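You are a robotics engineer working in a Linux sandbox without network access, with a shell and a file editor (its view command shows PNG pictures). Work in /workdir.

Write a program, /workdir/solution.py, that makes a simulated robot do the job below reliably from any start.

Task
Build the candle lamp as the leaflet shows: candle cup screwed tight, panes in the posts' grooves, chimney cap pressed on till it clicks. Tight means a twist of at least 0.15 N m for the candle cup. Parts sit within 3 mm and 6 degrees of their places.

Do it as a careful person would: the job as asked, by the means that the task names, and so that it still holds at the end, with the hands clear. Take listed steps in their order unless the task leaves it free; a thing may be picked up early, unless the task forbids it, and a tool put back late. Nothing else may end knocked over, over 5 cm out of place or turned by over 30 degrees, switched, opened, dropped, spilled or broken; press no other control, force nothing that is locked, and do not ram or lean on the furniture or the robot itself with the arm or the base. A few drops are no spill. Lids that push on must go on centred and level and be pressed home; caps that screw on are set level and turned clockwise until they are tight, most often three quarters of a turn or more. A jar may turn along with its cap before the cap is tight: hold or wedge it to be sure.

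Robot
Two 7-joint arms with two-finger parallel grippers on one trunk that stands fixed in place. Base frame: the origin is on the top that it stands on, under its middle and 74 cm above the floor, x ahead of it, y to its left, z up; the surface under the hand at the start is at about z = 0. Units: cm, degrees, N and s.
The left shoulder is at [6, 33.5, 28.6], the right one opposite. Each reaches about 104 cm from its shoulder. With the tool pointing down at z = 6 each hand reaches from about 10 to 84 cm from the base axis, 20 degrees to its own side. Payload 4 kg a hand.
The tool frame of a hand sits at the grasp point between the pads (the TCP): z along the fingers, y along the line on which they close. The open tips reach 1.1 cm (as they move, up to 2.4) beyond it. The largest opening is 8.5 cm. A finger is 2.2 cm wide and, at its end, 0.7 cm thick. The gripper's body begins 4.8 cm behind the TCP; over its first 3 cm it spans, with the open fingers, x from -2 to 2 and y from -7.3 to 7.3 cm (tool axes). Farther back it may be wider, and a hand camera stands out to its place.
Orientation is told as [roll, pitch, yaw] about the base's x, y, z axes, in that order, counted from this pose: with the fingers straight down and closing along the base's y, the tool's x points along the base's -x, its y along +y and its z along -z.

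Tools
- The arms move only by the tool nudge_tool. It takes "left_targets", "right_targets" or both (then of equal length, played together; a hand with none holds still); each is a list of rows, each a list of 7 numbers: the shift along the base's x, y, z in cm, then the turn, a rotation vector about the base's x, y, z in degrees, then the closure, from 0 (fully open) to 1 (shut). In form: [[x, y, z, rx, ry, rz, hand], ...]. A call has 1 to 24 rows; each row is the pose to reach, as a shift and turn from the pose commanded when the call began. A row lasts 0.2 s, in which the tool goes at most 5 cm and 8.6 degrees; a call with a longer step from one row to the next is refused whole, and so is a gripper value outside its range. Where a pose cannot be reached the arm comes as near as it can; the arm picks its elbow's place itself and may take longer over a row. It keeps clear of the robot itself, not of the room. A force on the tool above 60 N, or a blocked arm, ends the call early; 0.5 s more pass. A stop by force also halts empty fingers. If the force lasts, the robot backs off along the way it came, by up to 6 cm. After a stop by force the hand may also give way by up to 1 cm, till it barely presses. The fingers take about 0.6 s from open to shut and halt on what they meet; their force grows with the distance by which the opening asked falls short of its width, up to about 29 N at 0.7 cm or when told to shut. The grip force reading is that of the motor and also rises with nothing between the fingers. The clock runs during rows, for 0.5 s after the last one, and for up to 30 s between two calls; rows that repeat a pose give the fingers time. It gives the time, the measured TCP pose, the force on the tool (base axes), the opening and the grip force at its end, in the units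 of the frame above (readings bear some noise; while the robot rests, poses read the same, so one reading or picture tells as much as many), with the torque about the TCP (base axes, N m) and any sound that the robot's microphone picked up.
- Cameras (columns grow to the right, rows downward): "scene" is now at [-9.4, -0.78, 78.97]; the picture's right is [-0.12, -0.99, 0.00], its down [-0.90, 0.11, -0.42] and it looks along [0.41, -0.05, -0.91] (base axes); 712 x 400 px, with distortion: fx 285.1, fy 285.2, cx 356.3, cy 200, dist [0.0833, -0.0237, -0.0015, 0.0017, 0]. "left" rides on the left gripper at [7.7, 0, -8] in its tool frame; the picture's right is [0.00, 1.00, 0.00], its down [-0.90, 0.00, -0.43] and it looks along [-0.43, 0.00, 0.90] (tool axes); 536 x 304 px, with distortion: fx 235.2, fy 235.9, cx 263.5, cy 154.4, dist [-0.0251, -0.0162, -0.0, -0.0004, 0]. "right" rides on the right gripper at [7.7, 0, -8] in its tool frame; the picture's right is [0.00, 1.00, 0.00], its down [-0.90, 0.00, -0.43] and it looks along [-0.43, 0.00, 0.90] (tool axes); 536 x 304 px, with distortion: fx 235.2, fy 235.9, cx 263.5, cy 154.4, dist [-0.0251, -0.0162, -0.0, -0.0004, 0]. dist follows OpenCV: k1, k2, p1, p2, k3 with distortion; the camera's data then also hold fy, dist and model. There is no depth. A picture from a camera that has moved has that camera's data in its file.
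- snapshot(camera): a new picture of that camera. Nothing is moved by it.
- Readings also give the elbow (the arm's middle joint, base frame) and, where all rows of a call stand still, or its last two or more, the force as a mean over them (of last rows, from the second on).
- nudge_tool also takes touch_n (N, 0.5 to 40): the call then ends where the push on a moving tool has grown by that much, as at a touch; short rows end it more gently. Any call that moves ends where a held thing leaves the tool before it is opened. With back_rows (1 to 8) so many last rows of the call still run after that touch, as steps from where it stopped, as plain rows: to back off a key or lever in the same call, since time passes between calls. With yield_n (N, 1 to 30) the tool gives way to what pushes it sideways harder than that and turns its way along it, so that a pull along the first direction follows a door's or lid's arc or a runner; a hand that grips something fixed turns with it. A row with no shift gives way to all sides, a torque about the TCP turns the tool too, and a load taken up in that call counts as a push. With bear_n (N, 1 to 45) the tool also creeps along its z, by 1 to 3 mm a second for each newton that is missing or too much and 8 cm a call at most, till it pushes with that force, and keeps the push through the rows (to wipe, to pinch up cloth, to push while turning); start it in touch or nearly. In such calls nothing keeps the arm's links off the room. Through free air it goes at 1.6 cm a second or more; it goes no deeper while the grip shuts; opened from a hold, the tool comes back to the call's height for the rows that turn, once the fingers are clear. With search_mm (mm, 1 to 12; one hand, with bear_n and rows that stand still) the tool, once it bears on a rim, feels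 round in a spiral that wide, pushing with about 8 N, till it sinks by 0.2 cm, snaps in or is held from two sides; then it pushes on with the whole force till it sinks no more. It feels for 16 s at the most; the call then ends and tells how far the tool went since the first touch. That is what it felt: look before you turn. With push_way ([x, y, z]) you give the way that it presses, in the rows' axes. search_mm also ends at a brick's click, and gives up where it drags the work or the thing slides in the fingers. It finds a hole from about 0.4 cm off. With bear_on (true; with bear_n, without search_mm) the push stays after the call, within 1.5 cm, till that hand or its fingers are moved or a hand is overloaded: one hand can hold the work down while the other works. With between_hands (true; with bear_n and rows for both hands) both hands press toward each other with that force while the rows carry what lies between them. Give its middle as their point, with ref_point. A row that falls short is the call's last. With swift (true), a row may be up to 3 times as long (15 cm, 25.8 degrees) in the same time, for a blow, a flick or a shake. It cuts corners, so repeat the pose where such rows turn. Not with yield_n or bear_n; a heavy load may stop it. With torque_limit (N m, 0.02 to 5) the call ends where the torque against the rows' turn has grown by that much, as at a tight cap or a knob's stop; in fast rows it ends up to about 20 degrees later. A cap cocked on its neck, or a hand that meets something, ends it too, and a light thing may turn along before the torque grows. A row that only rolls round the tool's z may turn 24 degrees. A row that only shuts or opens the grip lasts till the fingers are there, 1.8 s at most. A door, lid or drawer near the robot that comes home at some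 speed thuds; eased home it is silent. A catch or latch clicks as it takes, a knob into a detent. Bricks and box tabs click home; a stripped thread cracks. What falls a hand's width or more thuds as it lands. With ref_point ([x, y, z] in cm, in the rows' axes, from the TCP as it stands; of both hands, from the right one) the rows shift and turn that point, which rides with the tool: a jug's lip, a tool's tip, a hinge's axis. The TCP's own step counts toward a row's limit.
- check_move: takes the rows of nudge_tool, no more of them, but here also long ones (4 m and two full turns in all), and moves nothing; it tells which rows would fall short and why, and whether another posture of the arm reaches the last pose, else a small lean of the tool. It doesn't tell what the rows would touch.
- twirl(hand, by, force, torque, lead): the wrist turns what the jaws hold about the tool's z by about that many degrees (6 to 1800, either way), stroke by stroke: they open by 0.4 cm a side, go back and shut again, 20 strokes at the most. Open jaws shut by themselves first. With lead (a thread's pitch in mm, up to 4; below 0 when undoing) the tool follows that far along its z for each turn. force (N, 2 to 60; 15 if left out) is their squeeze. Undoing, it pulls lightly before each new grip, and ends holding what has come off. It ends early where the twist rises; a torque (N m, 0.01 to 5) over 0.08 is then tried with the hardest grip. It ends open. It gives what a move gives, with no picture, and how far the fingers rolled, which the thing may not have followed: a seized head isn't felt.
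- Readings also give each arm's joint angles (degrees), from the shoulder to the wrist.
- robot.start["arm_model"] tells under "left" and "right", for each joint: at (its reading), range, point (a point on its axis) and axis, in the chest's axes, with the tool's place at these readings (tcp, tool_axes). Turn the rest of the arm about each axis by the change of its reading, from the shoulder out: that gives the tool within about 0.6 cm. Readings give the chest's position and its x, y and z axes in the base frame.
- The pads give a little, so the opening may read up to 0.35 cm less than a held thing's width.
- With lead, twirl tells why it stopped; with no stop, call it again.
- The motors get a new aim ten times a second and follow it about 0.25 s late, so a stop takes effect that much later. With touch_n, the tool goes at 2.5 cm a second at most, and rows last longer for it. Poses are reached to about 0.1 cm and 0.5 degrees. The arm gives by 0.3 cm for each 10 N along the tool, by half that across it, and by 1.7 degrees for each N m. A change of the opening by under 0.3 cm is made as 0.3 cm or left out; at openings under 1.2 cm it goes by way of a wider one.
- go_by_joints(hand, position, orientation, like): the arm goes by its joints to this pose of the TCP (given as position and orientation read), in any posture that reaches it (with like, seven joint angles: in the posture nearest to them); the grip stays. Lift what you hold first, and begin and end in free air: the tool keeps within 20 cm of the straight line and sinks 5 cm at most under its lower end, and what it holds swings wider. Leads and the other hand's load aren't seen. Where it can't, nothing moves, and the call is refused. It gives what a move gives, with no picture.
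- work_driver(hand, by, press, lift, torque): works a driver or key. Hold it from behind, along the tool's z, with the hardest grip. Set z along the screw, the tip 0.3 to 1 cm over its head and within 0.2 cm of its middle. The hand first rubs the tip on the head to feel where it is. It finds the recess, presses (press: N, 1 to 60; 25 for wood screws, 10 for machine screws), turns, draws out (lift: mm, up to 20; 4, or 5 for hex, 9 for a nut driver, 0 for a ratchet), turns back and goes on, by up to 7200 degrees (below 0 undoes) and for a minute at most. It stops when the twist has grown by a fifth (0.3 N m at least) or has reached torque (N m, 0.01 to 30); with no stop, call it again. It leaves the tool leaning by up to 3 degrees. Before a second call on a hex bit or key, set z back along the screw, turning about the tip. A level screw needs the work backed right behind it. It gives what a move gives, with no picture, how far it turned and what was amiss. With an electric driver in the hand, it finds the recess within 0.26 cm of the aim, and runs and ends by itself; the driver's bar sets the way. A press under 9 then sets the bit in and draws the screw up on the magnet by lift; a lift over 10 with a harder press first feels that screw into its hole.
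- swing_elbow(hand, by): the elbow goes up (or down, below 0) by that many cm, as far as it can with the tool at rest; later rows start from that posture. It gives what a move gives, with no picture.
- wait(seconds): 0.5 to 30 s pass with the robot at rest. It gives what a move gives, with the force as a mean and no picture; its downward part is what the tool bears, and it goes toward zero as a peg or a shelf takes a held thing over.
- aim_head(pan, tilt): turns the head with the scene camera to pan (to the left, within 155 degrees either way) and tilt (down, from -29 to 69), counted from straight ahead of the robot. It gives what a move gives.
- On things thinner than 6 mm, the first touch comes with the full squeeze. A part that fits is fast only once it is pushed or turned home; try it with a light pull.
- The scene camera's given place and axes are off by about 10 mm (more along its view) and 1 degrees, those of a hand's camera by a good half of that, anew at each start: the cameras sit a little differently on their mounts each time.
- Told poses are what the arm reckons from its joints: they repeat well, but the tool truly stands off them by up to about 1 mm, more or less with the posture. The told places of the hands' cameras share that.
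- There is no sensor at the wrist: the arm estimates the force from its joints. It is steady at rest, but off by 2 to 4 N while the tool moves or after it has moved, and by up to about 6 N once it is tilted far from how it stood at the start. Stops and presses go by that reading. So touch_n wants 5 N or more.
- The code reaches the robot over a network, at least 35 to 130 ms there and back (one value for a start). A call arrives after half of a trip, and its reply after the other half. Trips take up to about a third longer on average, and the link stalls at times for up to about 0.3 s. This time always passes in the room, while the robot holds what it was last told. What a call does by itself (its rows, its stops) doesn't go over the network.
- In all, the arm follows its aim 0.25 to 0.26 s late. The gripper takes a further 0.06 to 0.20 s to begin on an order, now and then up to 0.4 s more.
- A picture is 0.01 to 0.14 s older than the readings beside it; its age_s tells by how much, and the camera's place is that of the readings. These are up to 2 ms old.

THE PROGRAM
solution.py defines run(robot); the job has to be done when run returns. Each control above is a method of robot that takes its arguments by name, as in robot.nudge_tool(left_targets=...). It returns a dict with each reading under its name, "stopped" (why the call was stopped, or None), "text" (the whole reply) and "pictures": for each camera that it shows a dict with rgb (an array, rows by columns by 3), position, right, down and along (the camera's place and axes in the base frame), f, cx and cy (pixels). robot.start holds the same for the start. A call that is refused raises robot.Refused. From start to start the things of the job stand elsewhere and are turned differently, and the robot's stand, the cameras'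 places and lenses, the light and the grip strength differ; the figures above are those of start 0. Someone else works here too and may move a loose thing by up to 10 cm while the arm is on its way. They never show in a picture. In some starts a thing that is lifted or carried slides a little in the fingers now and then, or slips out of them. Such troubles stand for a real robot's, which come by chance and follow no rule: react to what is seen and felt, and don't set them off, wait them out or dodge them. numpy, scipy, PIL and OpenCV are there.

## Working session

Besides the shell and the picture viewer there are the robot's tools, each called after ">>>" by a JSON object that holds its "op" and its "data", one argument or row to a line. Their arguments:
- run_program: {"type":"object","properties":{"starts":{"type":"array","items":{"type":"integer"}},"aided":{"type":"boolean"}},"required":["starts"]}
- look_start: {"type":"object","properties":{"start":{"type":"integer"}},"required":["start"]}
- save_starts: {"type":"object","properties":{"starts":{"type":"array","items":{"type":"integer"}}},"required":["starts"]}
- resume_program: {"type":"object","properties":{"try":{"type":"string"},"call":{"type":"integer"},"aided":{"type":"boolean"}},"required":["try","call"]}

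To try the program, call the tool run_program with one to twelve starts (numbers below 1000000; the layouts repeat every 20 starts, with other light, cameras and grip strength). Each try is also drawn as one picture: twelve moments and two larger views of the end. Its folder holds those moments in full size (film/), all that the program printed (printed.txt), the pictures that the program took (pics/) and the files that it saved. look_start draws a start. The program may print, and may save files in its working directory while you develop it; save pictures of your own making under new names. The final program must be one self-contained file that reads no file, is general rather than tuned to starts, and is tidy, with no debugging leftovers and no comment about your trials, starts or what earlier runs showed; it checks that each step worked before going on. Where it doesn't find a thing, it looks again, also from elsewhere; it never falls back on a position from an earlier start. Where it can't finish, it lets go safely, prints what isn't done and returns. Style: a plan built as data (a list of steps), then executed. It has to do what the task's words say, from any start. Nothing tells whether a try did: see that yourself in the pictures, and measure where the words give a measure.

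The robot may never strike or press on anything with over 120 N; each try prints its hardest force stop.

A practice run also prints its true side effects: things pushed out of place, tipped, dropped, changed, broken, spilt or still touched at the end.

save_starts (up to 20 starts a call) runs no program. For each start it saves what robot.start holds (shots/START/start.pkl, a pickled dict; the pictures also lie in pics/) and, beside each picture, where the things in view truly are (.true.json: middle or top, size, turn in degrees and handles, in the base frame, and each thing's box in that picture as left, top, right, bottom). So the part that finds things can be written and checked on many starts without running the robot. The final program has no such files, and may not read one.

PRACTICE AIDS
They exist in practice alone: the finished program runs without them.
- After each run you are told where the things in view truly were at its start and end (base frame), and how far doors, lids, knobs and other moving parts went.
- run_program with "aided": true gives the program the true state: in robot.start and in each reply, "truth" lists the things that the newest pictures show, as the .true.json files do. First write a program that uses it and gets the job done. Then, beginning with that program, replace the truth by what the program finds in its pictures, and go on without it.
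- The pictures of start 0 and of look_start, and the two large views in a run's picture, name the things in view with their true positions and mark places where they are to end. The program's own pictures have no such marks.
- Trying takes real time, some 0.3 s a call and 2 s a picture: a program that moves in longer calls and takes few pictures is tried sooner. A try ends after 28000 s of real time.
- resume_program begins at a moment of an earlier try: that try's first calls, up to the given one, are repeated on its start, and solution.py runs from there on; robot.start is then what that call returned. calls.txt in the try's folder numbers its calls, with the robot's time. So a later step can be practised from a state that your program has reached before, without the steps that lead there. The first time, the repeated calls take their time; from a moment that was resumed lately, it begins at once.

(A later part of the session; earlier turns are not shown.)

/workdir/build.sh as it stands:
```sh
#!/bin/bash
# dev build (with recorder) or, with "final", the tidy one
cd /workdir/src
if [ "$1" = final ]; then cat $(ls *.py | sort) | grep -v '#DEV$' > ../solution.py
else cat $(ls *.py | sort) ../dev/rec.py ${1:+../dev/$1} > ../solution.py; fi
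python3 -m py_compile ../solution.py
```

```bash
cd /workdir && cat src/h_skills.py
```

```text
# ---------------------------------------------------------------- taking and placing

class Retry(Trouble):
    """The part or the lamp was not as expected; the step starts over."""


def root_of(part):
    return root_of(part.parent) if isinstance(part.parent, Part) else part


def still_there(bench, view, part, doubt=0.35):
    """Refines the pose of a part that stands on the table. False if the view does not show it there."""
    old = part.local
    share = fit([view], bench.things, {part: on_table(part.kind, doubt)})
    print('   sight', part.kind, round(share,2), unpose(inv(old)@part.local)[[0,1,3]]) #DEV
    there = share > (0.2 if part is bench.just_found else 0.36)
    part.local, bench.just_found = part.local if there else old, None
    return there


def approach(bench, arm, part, tool):
    """Brings the hand up to this pose in the part's frame, looking on the way whether the part is still there."""
    bench.go(arm, part.at @ tool @ BACK)
    view = arm.look()
    if not still_there(bench, view, root_of(part)):
        bench.find_again(root_of(part))
        raise Retry('the %s has moved' % part.kind)
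    if part.kind == 'post' and turn_post([view], bench.things, part):
        raise Retry('the grooves face another way')
    arm.move(part.at @ tool, step=1.0, settle=1, touch_n=12)
    if norm((arm.at - part.at @ tool)[:3, 3]) > 0.4:
        arm.failures.append(part.at @ tool)
        arm.move(part.at @ tool @ BACK)
        raise Retry('the hand does not get to the %s' % part.kind)


def close_on(arm, kind):
    """Shuts the fingers; if they do not meet such a part, opens them again and draws back."""
    how, opening = HANDLING[kind], arm.opening
    arm.grip(0.0)
    print('   grip', arm.width) #DEV
    if abs(arm.width - how.width) > min(0.4, how.width / 2):
        arm.grip(opening)
        arm.move(arm.aim @ BACK)
        raise Retry('the fingers miss the %s' % kind)


def take(bench, part, choice):
    """Grips the part, measures how it sits in the fingers and lifts it free."""
    arm, how = choice.arm, HANDLING[part.kind]
    arm.opening = how.width + how.room
    approach(bench, arm, part, choice.grasp)
    close_on(arm, part.kind)
    x, _, z, _, pitch, _ = unpose(inv(arm.at) @ part.at @ choice.grasp)
    pinch = Part('pinch', pose(x, 0, z, pitch=pitch), arm)
    part.parent, part.local, arm.held = pinch, inv(choice.grasp), part
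    level = Part('level', inv(pinch.at) @ pose(*pinch.at[:3, 3], unpose(arm.at @ DOWN)[3]), pinch)
    part.hand_to(level)
    old = level.local #DEV
    share = fit([arm.look()], bench.things, {level: [0.08, 0.02, 0, 0, 0, 0]})
    print('   held', round(share,2), unpose(inv(old)@level.local)[[0,1]]) #DEV
    part.hand_to(pinch)
    arm.rise(3.0, step=1.0)


def check_grip(bench, arm, view):
    """Follows the held part where the view plainly shows that it has turned, slid or tipped in the fingers."""
    if arm.width < 0.5 * HANDLING[arm.held.kind].width:
        raise Slipped('the %s slipped out' % arm.held.kind)
    if arm.held.kind in ('post', 'pane'):       # seen end on, they show too little of that
        return
    pinch, part = arm.held.parent, arm.held
    old = part.at #DEV
    if part.kind == 'roof':
        fit([view], bench.things, {part: [0, 0, 0, 2.5, 0, 0]})
    firm = pinch.local
    share = fit([view], bench.things, {pinch: [0.02, 0.03, 0.03, 0.2, 0.1, 0.2]}, search=False)
    pinch.local = shifted(firm, *inv(arm.at)[:3, 2] * -0.4)
    loose = fit([view], bench.things, {pinch: [0.1, 0.03, 0.45, 1, 2, 1]})
    print('   in hand', arm.held.kind, round(share,2), round(loose,2), unpose(inv(old)@part.at)) #DEV
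    if loose < max(0.55, share + 0.12):
        pinch.local = firm


def lower(arm, tool, low, step=0.13):
    """Goes down the upright through the tool pose to this height over it. False if it meets something first."""
    for touch in (6, 7, 9):
        ended = arm.move(shifted(tool, dz=low), step=step, touch_n=touch)
        if ended != 'touch':
            return ended is None
        height = arm.at[2, 3] - tool[2, 3]
        arm.play([shifted(tool, dz=height - 0.15)])
        if arm.at[2, 3] - tool[2, 3] > height - 0.09:
            break
    return False


def poke(arm, tool, how, start):
    """Lowers the held part from this height toward the tool pose that seats it. Gives the height where it stops."""
    climb = between(arm.aim, shifted(arm.aim, dz=max(0.0, tool[2, 3] + start - arm.aim[2, 3])), 1.5)
    arm.play(climb + climb[-1:] + between(climb[-1], shifted(tool, dz=start), 2.5))
    if how.entry < 5 or lower(arm, tool, how.entry - 1.5) and lower(arm, tool, 1.8, 0.45):
        lower(arm, tool, -0.4)
    print('   poke', (arm.at-tool)[:3,3], arm.force) #DEV
    return arm.at[2, 3] - tool[2, 3]


def feel_in(arm, tool, how, pokes):
    """Pokes at, and then around, the tool pose that should seat the held part. True once it is down.

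    The part may have slid down in the fingers, so a poke is in if it ends clearly deeper than the seat's rim
    should be, or than another poke has ended.
    """
    grid = np.stack(np.meshgrid(*[np.arange(-0.5, 0.51, 0.02)] * 2), -1).reshape(-1, 2)
    chance = (1 + (norm(grid) / 0.12) ** 2) ** -2
    target = (tool @ inv(arm.at) @ arm.held.at)[:2, 3]
    rim, start, ends, lags = how.entry, how.entry + 1.9, [], [np.zeros(2)]
    for _ in range(pokes):
        spot = grid[cv2.GaussianBlur(chance.reshape(51, 51), (0, 0), 2.5).argmax()]
        sent = spot - np.mean(lags, 0)
        if ends and min(ends)[0] < rim - how.catch:
            sent = np.array(ends.pop(ends.index(min(ends)))[1:])
        height = poke(arm, shifted(tool, *sent), how, start)
        got = arm.held.at[:2, 3] - target
        print('     spot', spot, 'got', got) #DEV
        if height < rim - how.catch:
            if height > rim - how.entry + 0.15:
                arm.rise(-0.5 - height, step=0.2, touch_n=11)
                print('   push', (arm.at-tool)[:3,3], arm.force) #DEV
            return True
        ends.append((height, *sent))
        lags.append(got - sent)
        rim = max(rim, height)
        start = rim + (0.5 if min(ends)[0] < rim - how.catch else min(how.entry, 1.2) + 0.2)
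        chance *= (1 - 0.85 * np.exp(-(norm(grid - got) / 0.07) ** 4)) * (1 - 0.4 * (norm(grid - spot) < 0.07))
    return False


def put(bench, arm, base, seat):
    """Carries the held part over this seat on the base and feels it in. False if it does not go in."""
    part, how, root = arm.held, HANDLING[arm.held.kind], root_of(base)

    def tool():
        return base.at @ seat @ inv(inv(arm.at) @ part.at)

    for pokes in (4, 7, 12):
        while True:
            bench.go(arm, peek_pose(part.kind, base.at @ seat, tool()))
            view = arm.look()
            if still_there(bench, view, root):
                break
            bench.find_again(root)
        check_grip(bench, arm, view)
        before = root.local
        if feel_in(arm, tool(), how, pokes):
            stayed = base is not root or still_there(bench, arm.look(), root) and norm((root.at - before)[:2, 3]) < 0.5
            if stayed:
                root.local = before
                return True
        arm.rise(tool()[2, 3] + how.entry + 2.5 - arm.aim[2, 3], step=1.5)
    arm.failures.append(tool())
    return False


def let_go(arm, parent, local):
    """Opens the fingers on a part that now has this place, and draws back."""
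    part, arm.held = arm.held, None
    part.parent, part.local = parent, local
    arm.grip(HANDLING[part.kind].width + 1.2)
    arm.move(arm.aim @ BACK, step=2.5)


def put_back(bench, arm, parent, local):
    """Returns the held part to its rack, or to its spot on the table."""
    if parent is None:
        tool = local @ inv(inv(arm.at) @ arm.held.at)
        bench.go(arm, shifted(tool, dz=2.5))
        lower(arm, tool, -0.3)
    elif not put(bench, arm, parent, local):
        raise Trouble('the %s does not go back' % arm.held.kind)
    let_go(arm, parent, local)


def sits_right(bench, arm, part):
    """Whether the hand's camera shows the part in its seat."""
    view, seat = arm.look(), part.local
    fit([view], bench.things, {bench.foot: on_table('foot', 0.2)})
    share = fit([view], bench.things, {part: [0.15, 0.15, 0.15, 1.5 * (part.kind in ('post', 'frame', 'roof')), 1.5, 1.5]})
    off = unpose(inv(seat) @ part.local)
    print('   placed', round(share,2), off) #DEV
    part.local = seat @ pose(off[0], off[1], 0, off[3]) if part.kind in ('frame', 'roof') else seat
    return True


# ---------------------------------------------------------------- the steps

def allot(bench, steps):
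    """The part and the choice of grasp for the first of these steps, such that the like steps after it stay easy."""
    like = [step for step in steps if step.kind == steps[0].kind and step.action is place]
    loose = [part for part in bench.all_of(steps[0].kind) if not part.rides_on(bench.foot)]
    base = bench.all_of(steps[0].base)[0]
    under = [thing for thing in bench.things if thing.rides_on(bench.foot) and thing.kind in ('foot', 'dish', base.kind)]
    spaces = [(bench.space([part]), bench.space([part] + under)) for part in loose]
    choices = [[choose(bench, part, base.at @ step.seat, *both) for part, both in zip(loose, spaces)] for step in like]
    column = linear_sum_assignment([[choice.cost for choice in row] for row in choices])[1][0]
    return loose[column], choices[0][column]


def place(bench, steps):
    """Takes a part and puts it in its seat."""
    part, choice = allot(bench, steps)
    arm, base, seat = choice.arm, bench.all_of(steps[0].base)[0], steps[0].seat @ choice.turn
    print(steps[0].words, arm.side, round(choice.cost,1), unpose(part.at@choice.grasp@DOWN), bench.robot.last['t']) #DEV
    home = part.parent, part.local
    for hand in bench.arms:
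        hand.sounds = []
    try:
        take(bench, part, choice)
        try:
            if not put(bench, arm, base, seat):
                raise Retry('the %s does not go in' % part.kind)
        except Trouble as trouble:
            if not isinstance(trouble, Slipped):
                print('   putting back:', trouble) #DEV
                put_back(bench, arm, *home)
            raise
    except Slipped:
        let_go(arm, *home)
        arm.look() #DEV
        raise
    let_go(arm, base, seat)
    sits_right(bench, arm, part)


def screw_tight(bench, steps):
    """Turns the cup clockwise in strokes, bearing down so that the foot stays put, until it keeps resisting."""
    cup = bench.all_of('cup')[0]
    arm, stroke = choose_stroke(bench, cup)
    print('screw', arm.side, len(stroke), unpose(cup.at@stroke[0]@DOWN), bench.robot.last['t']) #DEV
    arm.opening = 3.8
    approach(bench, arm, cup, stroke[0])
    stroke, total, resisted = cup.at @ stroke, 0, 0
    while True:
        close_on(arm, 'cup')
        ended = arm.play(shifted(stroke[1:], dz=-0.55), torque_limit=0.3)
        rows = norm((stroke - arm.aim)[:, :3, :3].reshape(-1, 9)).argmin()
        total += STROKE_STEP * rows
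        resisted = 0 if ended != 'stop' else resisted + 1 if rows < 5 else 1
        print('   stroke', 8*rows, ended, total, arm.force, arm.width, (arm.at-stroke[0])[2,3].round(2), bench.robot.last[arm.side+'_wrist_torque']) #DEV
        arm.grip(3.8)
        if resisted >= (2 if total > 900 else 4) or total > 2000:
            break
        arm.play(stroke[rows::-1])
        arm.raise_elbow()
    arm.move(arm.aim @ BACK, step=2.5)
    cup.local = pose(z=2.2)
    if not still_there(bench, arm.look(), bench.foot, 0.7):
        bench.find_again(bench.foot)
    if resisted < 2:
        raise Retry('the cup does not get tight')


def press_home(bench, steps):
    """Presses on the cap with the shut finger tips, harder and harder, until it is heard to click."""
    cap = bench.all_of('cap')[0]
    if bench.clicked():
        return
    arm, tool = choose_press(bench, cap)
    print('press cap', arm.side, unpose(cap.at@tool@DOWN), bench.robot.last['t']) #DEV
    arm.opening = 0.0
    approach(bench, arm, cap, shifted(tool, dz=1.2))
    for push, step in ((10, 0.2), (18, 0.2), (26, 0.2), (34, 0.2), (40, 0.2), (40, 0.4)):
        if not bench.clicked():
            arm.move(shifted(cap.at @ tool, dz=-3.5), step=step, touch_n=push)
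            print('   cap', push, (arm.at-cap.at@tool)[:3,3], arm.force) #DEV
    arm.rise(7, step=2.5)
    if not bench.clicked():
        raise Retry('the cap does not click')


# ---------------------------------------------------------------- the plan

@dataclass
class Step:
    words: str
    action: object
    kind: str                   # of the part
    base: str = None            # the kind of part that it goes on
    seat: np.ndarray = None     # its place on that


PLAN = [
    Step('drip dish over the stud', place, 'dish', 'foot', pose(z=2.0)),
    Step('candle cup on the stud', place, 'cup', 'foot', pose(z=2.5)),
    Step('candle cup screwed tight', screw_tight, 'cup'),
    Step('candle in the cup', place, 'candle', 'cup', pose(z=1.6)),
    *[Step('post %d in the foot' % (n + 1), place, 'post', 'foot', pose(*CORNERS[n], 0.9, 90 * n)) for n in range(4)],
    *[Step('pane %d in the grooves' % (n + 1), place, 'pane', 'foot', pose(yaw=90 * n) @ pose(0, -4.1, 2.0))
      for n in range(4)],
    Step('top frame on the posts', place, 'frame', 'foot', pose(z=13.5)),
    Step('roof on the frame', place, 'roof', 'frame', pose(z=0.4)),
    Step('chimney cap on the roof', place, 'cap', 'roof', pose(z=5.6)),
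    Step('chimney cap pressed till it clicks', press_home, 'cap'),
]


def carry_out(bench, steps):
    """Does the first of these steps, starting it over if it goes wrong."""
    bench.robot.tag = steps[0].words #DEV
    for tries_left in range(6, -1, -1):
        try:
            return steps[0].action(bench, steps)
        except (Retry, Slipped) as trouble:
            print('   retry:', trouble) #DEV
            if not tries_left:
                raise


def run(robot):
    robot = Recorder(robot) #DEV
    bench, done = Bench(robot), 0
    try:
        bench.survey()
        for done in range(len(PLAN)):
            carry_out(bench, PLAN[done:])
        print('The lamp is built.')
    except Trouble as trouble:
        print('Stopped: %s. Not done: %s.' % (trouble, '; '.join(step.words for step in PLAN[done:])))
    finally: robot.save() #DEV
    for arm in bench.arms:
        arm.rise(max(0.0, 36 - arm.aim[2, 3]))
```

```bash
cd /workdir && ./build.sh && cat dev/rec.py dev/rep.py dev/sh.py && free -m && df -h /workdir | tail -1
```

```text
# ---- development only
import pickle, time, sys
np.set_printoptions(precision=2, suppress=True, linewidth=220)
class Recorder:
    def __init__(s, robot):
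        s._r = robot; s.start = robot.start; s.Refused = robot.Refused; s.log = []; s.last = dict(robot.start); s.tag = ''; s.truth = robot.start.get('truth')
        s.log.append(dict(kind='start', reply=s._pack(robot.start)))
    def _pack(s, rep):
        rep = dict(rep)
        if rep.get('pictures'):
            rep['pictures'] = {k: dict(v, rgb=cv2.imencode('.png', v['rgb'])[1]) for k, v in rep['pictures'].items()}
        rep.pop('text', None); rep.pop('arm_model', None)
        return rep
    def __getattr__(s, name):
        f = getattr(s._r, name)
        def call(**kw):
            rep = f(**kw)
            if name != 'snapshot' and name != 'check_move': s.last = rep
            if rep.get('truth'): s.truth = rep['truth']
            s.log.append(dict(kind=name, args=kw, reply=s._pack(rep), tag=s.tag, t=s.last.get('t')))
            for k in rep:
                if 'out of reach' in k: print('   [short]', len(s.log) - 1, k[:5], rep[k])
            if rep.get('stopped') and "row's line" not in rep['stopped']: print('   [stop]', len(s.log) - 1, rep['stopped'])
            if rep.get('heard'): print('   [heard]', len(s.log) - 1, rep['heard'])
            if name == 'go_by_joints': print('   [jump]', len(s.log) - 1, kw['hand'], np.array(kw['position']))
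            return rep
        return call
    def save(s): pickle.dump(s.log, open('log.pkl', 'wb'))
_OUT = open('out.txt', 'w'); _print = print
def print(*a, **k): _print(*a, **k, file=_OUT, flush=True)
_fit = fit; FITS = []
def fit(views, things, free, search=True, parts=None):
    def state(): return [(t.kind, t.at.copy()) for t in things]
    before = state(); share = _fit(views, things, free, search, parts)
    if len(views) == 1 and REC and views[0].hand is not None and REC[0].tag:
        moved = [i for i, t in enumerate(things) if (t in parts if parts else any(t.rides_on(m) for m in free))]
        n = max(i for i, e in enumerate(REC[0].log) if e['kind'] == 'snapshot')
        FITS.append(dict(call=n, tag=REC[0].tag, free=[p.kind for p in free], moved=moved, before=before, after=state(), mount=views[0].mount.local.copy(), table=views[0].mount.table, share=share))
    return share
REC = []
_init = Recorder.__init__
def _init2(s, robot): _init(s, robot); REC.append(s)
Recorder.__init__ = _init2
def _save(s): pickle.dump(s.log, open('log.pkl', 'wb')); pickle.dump(FITS, open('fits.pkl', 'wb'))
Recorder.save = _save
"""rep.py NNN : compact report of a batch"""
import sys,glob,re
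for d in sorted(glob.glob(f'/workdir/runs/{sys.argv[1]}_start*'),key=lambda d:int(d.split('start')[1])):
    T=open(d+'/out.txt').read().split('\n'); o=d.split('start')[1]+':'; cur=None
    for l in T:
        if l and not l.startswith(' '):
            w=l.split()
            if l.startswith(('Stopped','The lamp')): o+=' => '+l.split('Not done')[0]
            else:
                k=next((x for x in w if x in('dish','candle','post','pane','frame','roof','cap','screw','press')),w[0]); k='cup' if 'candle cup' in l else 'cap' if 'chimney' in l else k
                o+=' '+k[:4]+('L' if ' left ' in l else 'R')
        elif 'retry:' in l: o+='{'+l.split('retry: ')[1][4:]+'}'
        elif 'poke' in l: o+='.'
        elif 'push' in l: o+='p'
        elif 'left the tool' in l: o+='[DROP]'
        elif '[stop]' in l and 'torque' not in l: o+='[STOP]'
        elif '[short]' in l: o+='[short]'
        elif '[jump]' in l: o+='j'
        elif 'looking again' in l: o+='[MOVED '+l.split('for ')[1]+']'
        elif '[heard]' in l: o+='<'+l.split(None,2)[2][:12]+'>'
    print(o)
"""sh.py run tag-substring [scale] [cols] : overlays of the recorded fits (last per picture)"""
from lib import *
def fits_of(run): return pickle.load(open(f'/workdir/runs/{run}/fits.pkl','rb'))
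def scene(f,v,which='after'):
    v.mount=Part('mount',f['mount']); v.mount.table=f['table']; return [Part(k,T) for k,T in f[which]]
def true_near(v,p):
    c=carry(p.at,np.vstack(p.shape.corners)); mid=(c.max(0)+c.min(0))/2
    C=[t for t in v.truth or [] if NAMES.get(t['name'])==p.kind]
    return min(C,key=lambda t:norm(mid-t['centre'])) if C else None, mid
if __name__=='__main__':
    run,tag=sys.argv[1:3]; scale=float(sys.argv[3]) if len(sys.argv)>3 else 2; cols=int(sys.argv[4]) if len(sys.argv)>4 else 3
    L=load(run); V,M=mkviews(L); V={v.i:v for v in V}; F=[f for f in fits_of(run) if tag in f['tag'] or str(f['call']) in tag.split(',')]
    ims=[];lab=[]
    for call in sorted({f['call'] for f in F}):
        G=[f for f in F if f['call']==call]; v=V[call]; P=scene(G[-1],v); mv=sorted({i for f in G for i in f['moved']})
        ims.append(draw(v,[P[i] for i in mv],P,scale=scale,box=(130,20,400,304))); lab.append(call)
        for i in G[-1]['moved'][:1]:
            t,mid=true_near(v,P[i]); print(call,P[i].kind,round(G[-1]['share'],2),'est',mid,'tilt',tilt_of(P[i].at).round(1),'true',t and (t['centre'],t['foot_top_z'],t['yaw'],t['tilt']))
    mont(ims,cols,labels=lab)
               total        used        free      shared  buff/cache   available
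Mem:            3984         351        3378          13         479        3632
Swap:              0           0           0
/dev/vda        252G  2.4G   79G   3% /
```

>>> {"op": "run_program", "data": {
  "starts": [0,2,4,6,8,10,13,19],
  "aided": true
}}

```text
start 0: the program ran to its end; ended at 723 s after 371 calls; force stops 0; side effects: none; picture: runs/022_start0/film.png
truly, at the start (base frame, cm): lamp foot middle [32.1, -9.1, 1.7], turned -107.0 degrees; drip dish middle [44.7, 4.2, 0.5], turned -7.0 degrees; lamp candle middle [44.1, -5.3, 2.5], turned -101.0 degrees; grooved post middle [21.2, 1.9, 8.2], turned 96.0 degrees; grooved post middle [25.8, 6.4, 8.2], turned -174.0 degrees; grooved post middle [31.1, 2.9, 8.2], turned 96.0 degrees; grooved post middle [35.7, 7.4, 8.2], turned 96.0 degrees; amber pane middle [25.0, -23.4, 6.9], turned -103.0 degrees; amber pane middle [30.1, -24.6, 6.9], turned -103.0 degrees; amber pane middle [34.7, -25.7, 6.9], turned -103.0 degrees; amber pane middle [39.6, -26.9, 6.9], turned -103.0 degrees; lamp top frame middle [8.2, -20.4, 0.6], turned -93.0 degrees; lamp roof middle [38.5, 17.8, 3.3], turned -92.0 degrees; candle cup middle [16.5, -11.2, 1.5], turned -1.0 degrees; chimney cap middle [11.7, 3.9, 1.1], turned 47.0 degrees; fondue fork middle [26.6, 25.2, 9.3], turned -90.0 degrees
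truly, at the end (base frame, cm): lamp foot middle [32.0, -9.0, 1.7], turned 75.0 degrees; lamp candle middle [32.0, -9.0, 6.3], turned -116.0 degrees; grooved post middle [27.0, -11.9, 7.8], turned -15.0 degrees; grooved post middle [35.0, -14.0, 7.8], turned 76.0 degrees; grooved post middle [29.1, -4.0, 7.8], turned -105.0 degrees; grooved post middle [37.1, -6.1, 7.8], turned 165.0 degrees; amber pane middle [31.0, -13.0, 7.7], turned 165.0 degrees; amber pane middle [28.1, -8.0, 7.7], turned -105.0 degrees; amber pane middle [36.0, -10.0, 7.7], turned -106.0 degrees; lamp top frame middle [32.1, -9.0, 14.1], turned -105.0 degrees; lamp roof middle [32.0, -9.1, 17.2], turned -105.0 degrees; chimney cap middle [32.0, -9.0, 20.7], turned 33.0 degrees; fondue leaflet middle [49.5, 48.0, 13.3], turned -90.0 degrees; post holder middle [28.4, 4.6, 1.2], turned -84.0 degrees; pane holder middle [32.4, -25.2, 1.4], turned -103.0 degrees; lamp leaflet middle [59.4, -8.0, 13.3], turned -90.0 degrees

start 2: the program ran to its end; ended at 966 s after 509 calls; force stops 0; side effects: none; picture: runs/022_start2/film.png
truly, at the start (base frame, cm): lamp foot middle [32.0, 2.4, 1.7], turned -177.0 degrees; drip dish middle [26.5, 27.6, 0.5], turned 12.0 degrees; lamp candle middle [45.3, 0.3, 2.5], turned -117.0 degrees; grooved post middle [21.0, 12.6, 8.2], turned 90.0 degrees; grooved post middle [26.0, 16.6, 8.2], turned 180.0 degrees; grooved post middle [31.0, 12.6, 8.2], turned 90.0 degrees; grooved post middle [36.0, 16.6, 8.2], turned 90.0 degrees; amber pane middle [29.6, -10.7, 6.9], turned -94.0 degrees; amber pane middle [34.8, -11.1, 6.9], turned -94.0 degrees; amber pane middle [39.5, -11.4, 6.9], turned -94.0 degrees; amber pane middle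 [44.5, -11.7, 6.9], turned -94.0 degrees; lamp top frame middle [14.0, -20.1, 0.6], turned 163.0 degrees; lamp roof middle [39.4, 27.4, 3.3], turned -85.0 degrees; candle cup middle [6.3, 9.5, 1.5], turned -135.0 degrees; chimney cap middle [12.7, 0.8, 1.1], turned 23.0 degrees; pane holder middle [37.2, -11.2, 1.4], turned -94.0 degrees
truly, at the end (base frame, cm): lamp foot middle [32.0, 2.0, 1.7], turned 170.0 degrees; lamp candle middle [32.0, 2.0, 6.3], turned -127.0 degrees; grooved post middle [27.3, -1.3, 7.8], turned -10.0 degrees; grooved post middle [35.3, -2.7, 7.8], turned 80.0 degrees; grooved post middle [36.8, 5.3, 7.8], turned 170.0 degrees; grooved post middle [28.7, 6.8, 7.8], turned -101.0 degrees; amber pane middle [36.1, 1.2, 7.7], turned -100.0 degrees; amber pane middle [28.0, 2.8, 7.7], turned -100.0 degrees; amber pane middle [31.2, -2.0, 7.7], turned -10.0 degrees; lamp top frame middle [32.0, 2.1, 14.1], turned 170.0 degrees; lamp roof middle [32.0, 2.0, 17.2], turned -100.0 degrees; chimney cap middle [32.0, 2.0, 20.6], turned 13.0 degrees; fondue fork middle [26.6, 40.8, 9.3], turned -90.0 degrees; warmer leg middle [21.1, 40.8, 5.6], turned -90.0 degrees; fondue leaflet middle [49.5, 58.0, 13.3], turned -90.0 degrees; fondue fork middle [26.6, 35.2, 9.3], turned -90.0 degrees

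start 4: the program ran to its end; ended at 627 s after 321 calls; force stops 0; side effects: none; picture: runs/022_start4/film.png
truly, at the start (base frame, cm): lamp foot middle [26.9, -3.0, 1.7], turned -79.0 degrees; drip dish middle [17.7, 20.7, 0.5], turned 25.0 degrees; lamp candle middle [43.6, -6.3, 2.5], turned 71.0 degrees; grooved post middle [22.1, 8.9, 8.2], turned 90.0 degrees; grooved post middle [27.1, 13.0, 8.2], turned -180.0 degrees; grooved post middle [32.1, 9.0, 8.2], turned 90.0 degrees; grooved post middle [37.1, 13.0, 8.2], turned 90.0 degrees; amber pane middle [26.3, -23.5, 6.9], turned -66.0 degrees; amber pane middle [31.1, -21.4, 6.9], turned -66.0 degrees; amber pane middle [35.5, -19.5, 6.9], turned -66.0 degrees; amber pane middle [40.1, -17.5, 6.9], turned -66.0 degrees; lamp top frame middle [9.7, -15.4, 0.6], turned -50.0 degrees; lamp roof middle [38.5, 22.8, 3.3], turned -92.0 degrees; candle cup middle [44.3, 10.8, 1.5], turned 82.0 degrees; chimney cap middle [15.0, 1.2, 1.1], turned 4.0 degrees; fondue fork middle [26.6, 30.2, 9.3], turned -90.0 degrees
truly, at the end (base frame, cm): lamp foot middle [26.8, -2.9, 1.7], turned -72.0 degrees; lamp candle middle [26.7, -2.9, 6.3], turned 90.0 degrees; grooved post middle [24.2, -8.1, 7.8], turned 17.0 degrees; grooved post middle [32.0, -5.5, 7.8], turned 109.0 degrees; grooved post middle [29.3, 2.3, 7.8], turned -162.0 degrees; grooved post middle [21.6, -0.3, 7.8], turned -71.0 degrees; amber pane middle [30.6, -1.6, 7.7], turned -71.0 degrees; amber pane middle [22.8, -4.2, 7.7], turned -71.0 degrees; amber pane middle [25.4, 1.0, 7.7], turned 19.0 degrees; lamp top frame middle [26.7, -2.9, 14.1], turned -71.0 degrees; lamp roof middle [26.7, -2.9, 17.2], turned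 -70.0 degrees; chimney cap middle [26.7, -2.9, 20.6], turned 23.0 degrees; fondue leaflet middle [49.5, 53.0, 13.3], turned -90.0 degrees; fondue fork middle [26.6, 35.8, 9.3], turned -90.0 degrees; warmer leg middle [21.1, 35.8, 5.6], turned -90.0 degrees; post holder middle [29.6, 11.0, 1.2], turned -90.0 degrees

start 6: the program ran to its end; ended at 743 s after 373 calls; force stops 0; side effects: none; picture: runs/022_start6/film.png
truly, at the start (base frame, cm): lamp foot middle [7.9, -13.5, 1.7], turned 91.0 degrees; drip dish middle [44.3, -1.0, 0.5], turned -63.0 degrees; lamp candle middle [41.9, 7.7, 2.5], turned 149.0 degrees; grooved post middle [21.0, 2.6, 8.2], turned 90.0 degrees; grooved post middle [26.0, 6.6, 8.2], turned 180.0 degrees; grooved post middle [31.0, 2.6, 8.2], turned 90.0 degrees; grooved post middle [36.0, 6.6, 8.2], turned 90.0 degrees; amber pane middle [25.0, -20.2, 6.9], turned -96.0 degrees; amber pane middle [30.2, -20.8, 6.9], turned -96.0 degrees; amber pane middle [35.0, -21.2, 6.9], turned -96.0 degrees; amber pane middle [39.9, -21.8, 6.9], turned -96.0 degrees; lamp top frame middle [20.4, -35.1, 0.6], turned -103.0 degrees; lamp roof middle [40.3, 18.3, 3.3], turned -88.0 degrees; candle cup middle [35.7, -5.2, 1.5], turned -167.0 degrees; chimney cap middle [19.8, -7.1, 1.1], turned -154.0 degrees; lamp leaflet middle [59.4, -8.0, 13.3], turned -90.0 degrees
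truly, at the end (base frame, cm): lamp foot middle [7.4, -14.0, 1.7], turned 164.0 degrees; grooved post middle [2.3, -16.8, 7.8], turned -16.0 degrees; grooved post middle [4.6, -8.9, 7.8], turned -106.0 degrees; grooved post middle [12.4, -11.2, 7.8], turned 165.0 degrees; amber pane middle [11.3, -15.2, 7.7], turned -106.0 degrees; amber pane middle [3.5, -12.8, 7.7], turned -106.0 degrees; lamp top frame middle [7.3, -14.1, 14.1], turned 164.0 degrees; lamp roof middle [7.3, -14.1, 17.2], turned 164.0 degrees; chimney cap middle [7.3, -14.1, 20.6], turned 100.0 degrees; carousel vane middle [44.3, -45.8, 2.9], turned 0.0 degrees; carousel platter middle [24.0, -49.0, 9.3], turned -90.0 degrees; carousel vane middle [44.3, -52.1, 2.9], turned 0.0 degrees; carousel crossbar middle [33.5, -48.0, 0.6], turned -88.0 degrees; platter holder middle [24.0, -49.0, 1.2], turned -90.0 degrees; carousel vane middle [44.3, -58.4, 2.9], turned 0.0 degrees; pane holder middle [32.5, -21.0, 1.4], turned -96.0 degrees

start 8: the program ran to its end; ended at 650 s after 336 calls; force stops 0; side effects: none; picture: runs/022_start8/film.png
truly, at the start (base frame, cm): lamp foot middle [30.1, -7.6, 1.7], turned -95.0 degrees; drip dish middle [17.9, 14.2, 0.5], turned -173.0 degrees; lamp candle middle [19.4, -4.9, 2.5], turned 126.0 degrees; grooved post middle [21.0, 2.6, 8.2], turned 90.0 degrees; grooved post middle [26.0, 6.6, 8.2], turned 180.0 degrees; grooved post middle [31.0, 2.6, 8.2], turned 90.0 degrees; grooved post middle [36.0, 6.6, 8.2], turned 90.0 degrees; amber pane middle [22.7, -20.5, 6.9], turned -93.0 degrees; amber pane middle [27.9, -20.8, 6.9], turned -93.0 degrees; amber pane middle [32.7, -21.1, 6.9], turned -93.0 degrees; amber pane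 middle [37.7, -21.3, 6.9], turned -93.0 degrees; lamp top frame middle [18.2, -33.7, 0.6], turned -176.0 degrees; lamp roof middle [37.9, 17.2, 3.3], turned -93.0 degrees; candle cup middle [16.0, -19.5, 1.5], turned -110.0 degrees; chimney cap middle [13.8, -9.8, 1.1], turned -86.0 degrees; lamp leaflet middle [56.7, 0.8, 13.3], turned -91.0 degrees
truly, at the end (base frame, cm): lamp foot middle [29.7, -7.5, 1.7], turned -87.0 degrees; grooved post middle [25.8, -11.8, 7.8], turned 3.0 degrees; grooved post middle [34.0, -11.5, 7.8], turned 93.0 degrees; grooved post middle [33.7, -3.2, 7.8], turned -177.0 degrees; grooved post middle [25.4, -3.6, 7.8], turned -88.0 degrees; amber pane middle [29.9, -11.6, 7.7], turned -177.0 degrees; amber pane middle [25.7, -7.8, 7.7], turned -88.0 degrees; amber pane middle [33.8, -7.3, 7.7], turned -88.0 degrees; lamp top frame middle [29.7, -7.6, 14.1], turned 93.0 degrees; lamp roof middle [29.7, -7.6, 17.2], turned -177.0 degrees; chimney cap middle [29.7, -7.6, 20.6], turned -174.0 degrees; carousel vane middle [44.4, -45.8, 2.9], turned 0.0 degrees; post holder middle [28.5, 4.6, 1.2], turned -90.0 degrees; pane holder middle [30.3, -20.9, 1.4], turned -93.0 degrees; carousel platter middle [24.0, -49.0, 9.3], turned -90.0 degrees; carousel vane middle [44.4, -52.1, 2.9], turned 0.0 degrees

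start 10: the program ran to its end; ended at 406 s after 211 calls; force stops 0; side effects: lamp post is still touched; picture: runs/022_start10/film.png
truly, at the start (base frame, cm): lamp foot middle [29.9, -36.9, 1.7], turned -97.0 degrees; drip dish middle [40.8, -30.2, 0.5], turned -91.0 degrees; lamp candle middle [54.5, -11.6, 2.5], turned -148.0 degrees; grooved post middle [13.4, -26.6, 8.2], turned 93.0 degrees; grooved post middle [18.1, -22.4, 8.2], turned -177.0 degrees; grooved post middle [23.4, -26.1, 8.2], turned 93.0 degrees; grooved post middle [28.1, -21.8, 8.2], turned 93.0 degrees; amber pane middle [23.9, -51.3, 6.9], turned -90.0 degrees; amber pane middle [29.1, -51.3, 6.9], turned -90.0 degrees; amber pane middle [33.9, -51.3, 6.9], turned -90.0 degrees; amber pane middle [38.9, -51.3, 6.9], turned -90.0 degrees; lamp top frame middle [10.9, -50.2, 0.6], turned 163.0 degrees; lamp roof middle [38.5, -12.2, 3.3], turned -92.0 degrees; candle cup middle [43.6, -37.3, 1.5], turned -148.0 degrees; chimney cap middle [25.1, -62.9, 1.1], turned -153.0 degrees; fondue leaflet middle [49.5, 18.0, 13.3], turned -90.0 degrees
truly, at the end (base frame, cm): lamp foot middle [30.0, -36.8, 1.7], turned -90.0 degrees; drip dish middle [29.9, -36.8, 2.5], turned -51.0 degrees; lamp candle middle [30.0, -36.9, 6.3], turned 72.0 degrees; grooved post middle [13.4, -26.6, 31.6], turned 92.0 degrees; grooved post middle [34.0, -32.7, 7.8], turned -179.0 degrees; grooved post middle [25.9, -40.9, 7.8], turned 0.0 degrees; grooved post middle [34.1, -40.9, 7.8], turned 91.0 degrees; amber pane middle [23.9, -51.3, 6.9], turned -90.0 degrees; amber pane middle [29.1, -51.3, 6.9], turned -90.0 degrees; amber pane middle [33.9, -51.3, 6.9], turned -90.0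 degrees; amber pane middle [38.9, -51.3, 6.9], turned -90.0 degrees; lamp top frame middle [10.9, -50.2, 0.6], turned 163.0 degrees; lamp roof middle [38.5, -12.2, 3.3], turned -92.0 degrees; candle cup middle [30.0, -36.8, 3.7], turned -148.0 degrees; chimney cap middle [25.1, -62.9, 1.1], turned -153.0 degrees; post holder middle [20.7, -24.2, 1.2], turned -87.0 degrees

start 13: the program ran to its end; ended at 720 s after 369 calls; force stops 0; side effects: none; picture: runs/022_start13/film.png
truly, at the start (base frame, cm): lamp foot middle [35.9, -37.6, 1.7], turned 85.0 degrees; drip dish middle [41.4, -23.9, 0.5], turned 87.0 degrees; lamp candle middle [37.4, -62.6, 2.5], turned -35.0 degrees; grooved post middle [18.9, -27.3, 8.2], turned 90.0 degrees; grooved post middle [23.8, -23.3, 8.2], turned -180.0 degrees; grooved post middle [28.9, -27.2, 8.2], turned 90.0 degrees; grooved post middle [33.8, -23.2, 8.2], turned 90.0 degrees; amber pane middle [23.9, -52.8, 6.9], turned -90.0 degrees; amber pane middle [29.1, -52.8, 6.9], turned -90.0 degrees; amber pane middle [33.9, -52.8, 6.9], turned -90.0 degrees; amber pane middle [38.9, -52.8, 6.9], turned -90.0 degrees; lamp top frame middle [11.1, -61.5, 0.6], turned -22.0 degrees; lamp roof middle [39.5, -12.4, 3.3], turned -86.0 degrees; candle cup middle [27.9, -14.9, 1.5], turned -144.0 degrees; carousel vane middle [44.3, -75.8, 2.9], turned 0.0 degrees; lamp leaflet middle [60.1, -41.0, 13.3], turned -90.0 degrees
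truly, at the end (base frame, cm): lamp foot middle [35.9, -37.6, 1.7], turned 96.0 degrees; drip dish middle [35.9, -37.7, 2.4], turned 52.0 degrees; lamp candle middle [35.9, -37.6, 6.3], turned -19.0 degrees; grooved post middle [39.5, -33.1, 7.8], turned -174.0 degrees; grooved post middle [31.4, -34.0, 7.8], turned -84.0 degrees; grooved post middle [32.3, -42.2, 7.8], turned 6.0 degrees; grooved post middle [40.4, -41.3, 7.8], turned 96.0 degrees; amber pane middle [36.3, -41.7, 7.7], turned -174.0 degrees; amber pane middle [31.8, -38.1, 7.7], turned 96.0 degrees; amber pane middle [35.5, -33.5, 7.7], turned 6.0 degrees; amber pane middle [40.0, -37.2, 7.7], turned -84.0 degrees; lamp top frame middle [35.9, -37.6, 14.1], turned -174.0 degrees; lamp roof middle [36.0, -37.5, 17.2], turned 97.0 degrees; candle cup middle [35.9, -37.6, 3.7], turned -150.0 degrees; chimney cap middle [36.0, -37.5, 20.6], turned 5.0 degrees; lamp leaflet middle [60.1, -41.0, 13.3], turned -90.0 degrees

start 19: the program ran to its end; ended at 884 s after 463 calls; force stops 0; side effects: none; picture: runs/022_start19/film.png
truly, at the start (base frame, cm): lamp foot middle [29.3, 40.9, 1.7], turned -92.0 degrees; drip dish middle [44.8, 55.3, 0.5], turned 128.0 degrees; lamp candle middle [43.9, 36.1, 2.5], turned -53.0 degrees; grooved post middle [22.7, 53.8, 8.2], turned 90.0 degrees; grooved post middle [27.7, 57.8, 8.2], turned -180.0 degrees; grooved post middle [32.7, 53.8, 8.2], turned 90.0 degrees; grooved post middle [37.7, 57.8, 8.2], turned 90.0 degrees; amber pane middle [23.9, 28.7, 6.9], turned -90.0 degrees; amber pane middle [29.1, 28.7, 6.9], turned -90.0 degrees; amber pane middle [33.9, 28.7, 6.9], turned -90.0 degrees; amber pane middle [38.9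, 28.7, 6.9], turned -90.0 degrees; lamp top frame middle [7.0, 19.2, 0.6], turned -169.0 degrees; lamp roof middle [38.5, 68.1, 3.3], turned -90.0 degrees; candle cup middle [40.6, 44.8, 1.5], turned 15.0 degrees; chimney cap middle [10.2, 42.8, 1.1], turned 5.0 degrees; carousel vane middle [44.4, 4.2, 2.9], turned 0.0 degrees
truly, at the end (base frame, cm): lamp foot middle [29.6, 41.0, 1.7], turned -86.0 degrees; grooved post middle [25.8, 36.6, 7.8], turned 3.0 degrees; grooved post middle [34.0, 37.1, 7.8], turned 93.0 degrees; grooved post middle [33.5, 45.3, 7.8], turned -176.0 degrees; grooved post middle [25.3, 44.8, 7.8], turned -87.0 degrees; amber pane middle [25.5, 40.7, 7.7], turned -86.0 degrees; amber pane middle [29.9, 36.9, 7.7], turned -176.0 degrees; lamp top frame middle [29.6, 40.9, 14.1], turned -86.0 degrees; lamp roof middle [29.6, 40.8, 17.2], turned 4.0 degrees; chimney cap middle [29.6, 40.8, 20.6], turned -163.0 degrees; pane holder middle [31.5, 28.7, 1.4], turned -90.0 degrees; carousel vane middle [44.3, -27.3, 2.9], turned 0.0 degrees; post holder middle [30.2, 55.8, 1.2], turned -90.0 degrees; carousel vane middle [44.3, -21.0, 2.9], turned 0.0 degrees; lamp leaflet middle [59.4, 42.0, 13.3], turned -90.0 degrees; carousel leaflet middle [59.4, -18.0, 13.3], turned -90.0 degrees
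```

```bash
cd /workdir && python3 dev/rep.py 022 && tail -30 runs/022_start10/out.txt
```

```text
0: dishL.p cupL{fingers miss the cup} cupL[MOVED cup]{cup has moved} cupL. screL candL.. postL. postL.... postL. postL. paneL. paneR.p paneL.. paneL. framL. roofR[DROP]{roof slipped out} roofR. capR. presR<snap> => The lamp is built.
2:j[short]j dishR. cupR. screL candL. postL................... postL........................{post does not go in} postL....... postL.. postL.. paneR. paneL. paneL. paneL.p framL. roofR. capR. presR<snap> => The lamp is built.
4: dishR. cupR. screL candL. postL. postL.p postL... postL. paneL.p paneL. paneL. paneL. framL. roofR.p capR. presR<snap> => The lamp is built.
6: dishL. cupL. screL candL........ postL. postL. postL... postL. paneL[short][short]j.p paneL. paneL. paneL. framL. roofR.p capL. presL<snap> => The lamp is built.
8: dishR. cupL. screL candL. postL.... postL.. postL.. postL. paneL. paneR. paneL. paneL. framL. roofR. capL. presL<snap> => The lamp is built.
10: dishL. cupR. screR candR........ postR... postR.p postL. postL[short][short][short][short][short]j[short]j[short]j[short] => Stopped: the left arm cannot get there. 
13: dishR. cupR. screR candR........... postR..... postR. postL. postR.... paneR. paneR. paneR. paneR.. framR. roofR. capR. presR<snap> => The lamp is built.
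19: dishL. cupL. screL candL..... postL........... postL. postL.. postL......... paneL. paneL. paneL. paneR. framR...{frame does not go in} framR.....p{frame does not go in} framL. roofL. capL.. presL<snap> => The lamp is built.
   sight foot 0.79 [-0.01  0.01  0.15]
   placed 0.51 [ 0.06 -0.04 -0.21  0.46 -0.01 -0.22]
post 3 in the foot left 0.8 [ 18.13 -22.18  12.62  93.46   8.     0.  ] 351.8
   sight post rack 0.59 [ 0.01 -0.14 -0.36]
   grooves [0.15 0.28 0.06 0.08] [1, 5, 5, 1]
   grip 1.8
   held 0.6 [0.05 0.01]
   sight foot 0.73 [-0.02 -0.1  -0.24]
   poke [-0.05  0.04  0.01] [-1.2  1.6  4.7]
     spot [0. 0.] got [-0.03  0.02]
   sight foot 0.75 [-0.04  0.02 -0.11]
   placed 0.61 [-0.02 -0.14 -0.09  0.    0.16 -0.64]
post 4 in the foot left 1.6 [  13.48  -26.64   12.62 -177.94   -8.      0.  ] 380.0
   sight post rack 0.7 [-0.07 -0.01 -0.05]
   grooves [0.28 0.15 0.09 0.08] [1, 0, 2, 7]
   grip 1.8
   held 0.66 [0.03 0.04]
   [short] 196 left  row 2 (row 2: the arm would meet the other arm; short by 0.9 cm and 0.0 degrees)
   [short] 197 left  row 1 (row 1: the arm would meet the other arm; short by 3.0 cm and 0.0 degrees)
   [short] 198 left  row 1 (row 1: the arm would meet the other arm; short by 4.1 cm and 0.0 degrees)
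   putting back: the left arm cannot get there
   [short] 199 left  row 1 (row 1: the arm would meet the other arm; short by 2.0 cm and 0.0 degrees)
   [short] 200 left  row 1 (row 1: the arm would meet the other arm; short by 4.1 cm and 0.0 degrees)
   [jump] 201 left [ 13.44 -26.6   38.35]
   [short] 202 left  row 4 (row 4: the arm would meet the other arm; short by 2.8 cm and 0.0 degrees)
   [jump] 203 left [ 13.44 -26.6   34.35]
   [short] 204 left  row 3 (row 3: the arm would meet the other arm; short by 2.8 cm and 0.0 degrees)
   [jump] 205 left [ 13.44 -26.6   30.35]
   [short] 206 left  row 3 (row 3: the arm would meet the other arm; short by 3.7 cm and 0.0 degrees)
Stopped: the left arm cannot get there. Not done: post 4 in the foot; pane 1 in the grooves; pane 2 in the grooves; pane 3 in the grooves; pane 4 in the grooves; top frame on the posts; roof on the frame; chimney cap on the roof; chimney cap pressed till it clicks.
```

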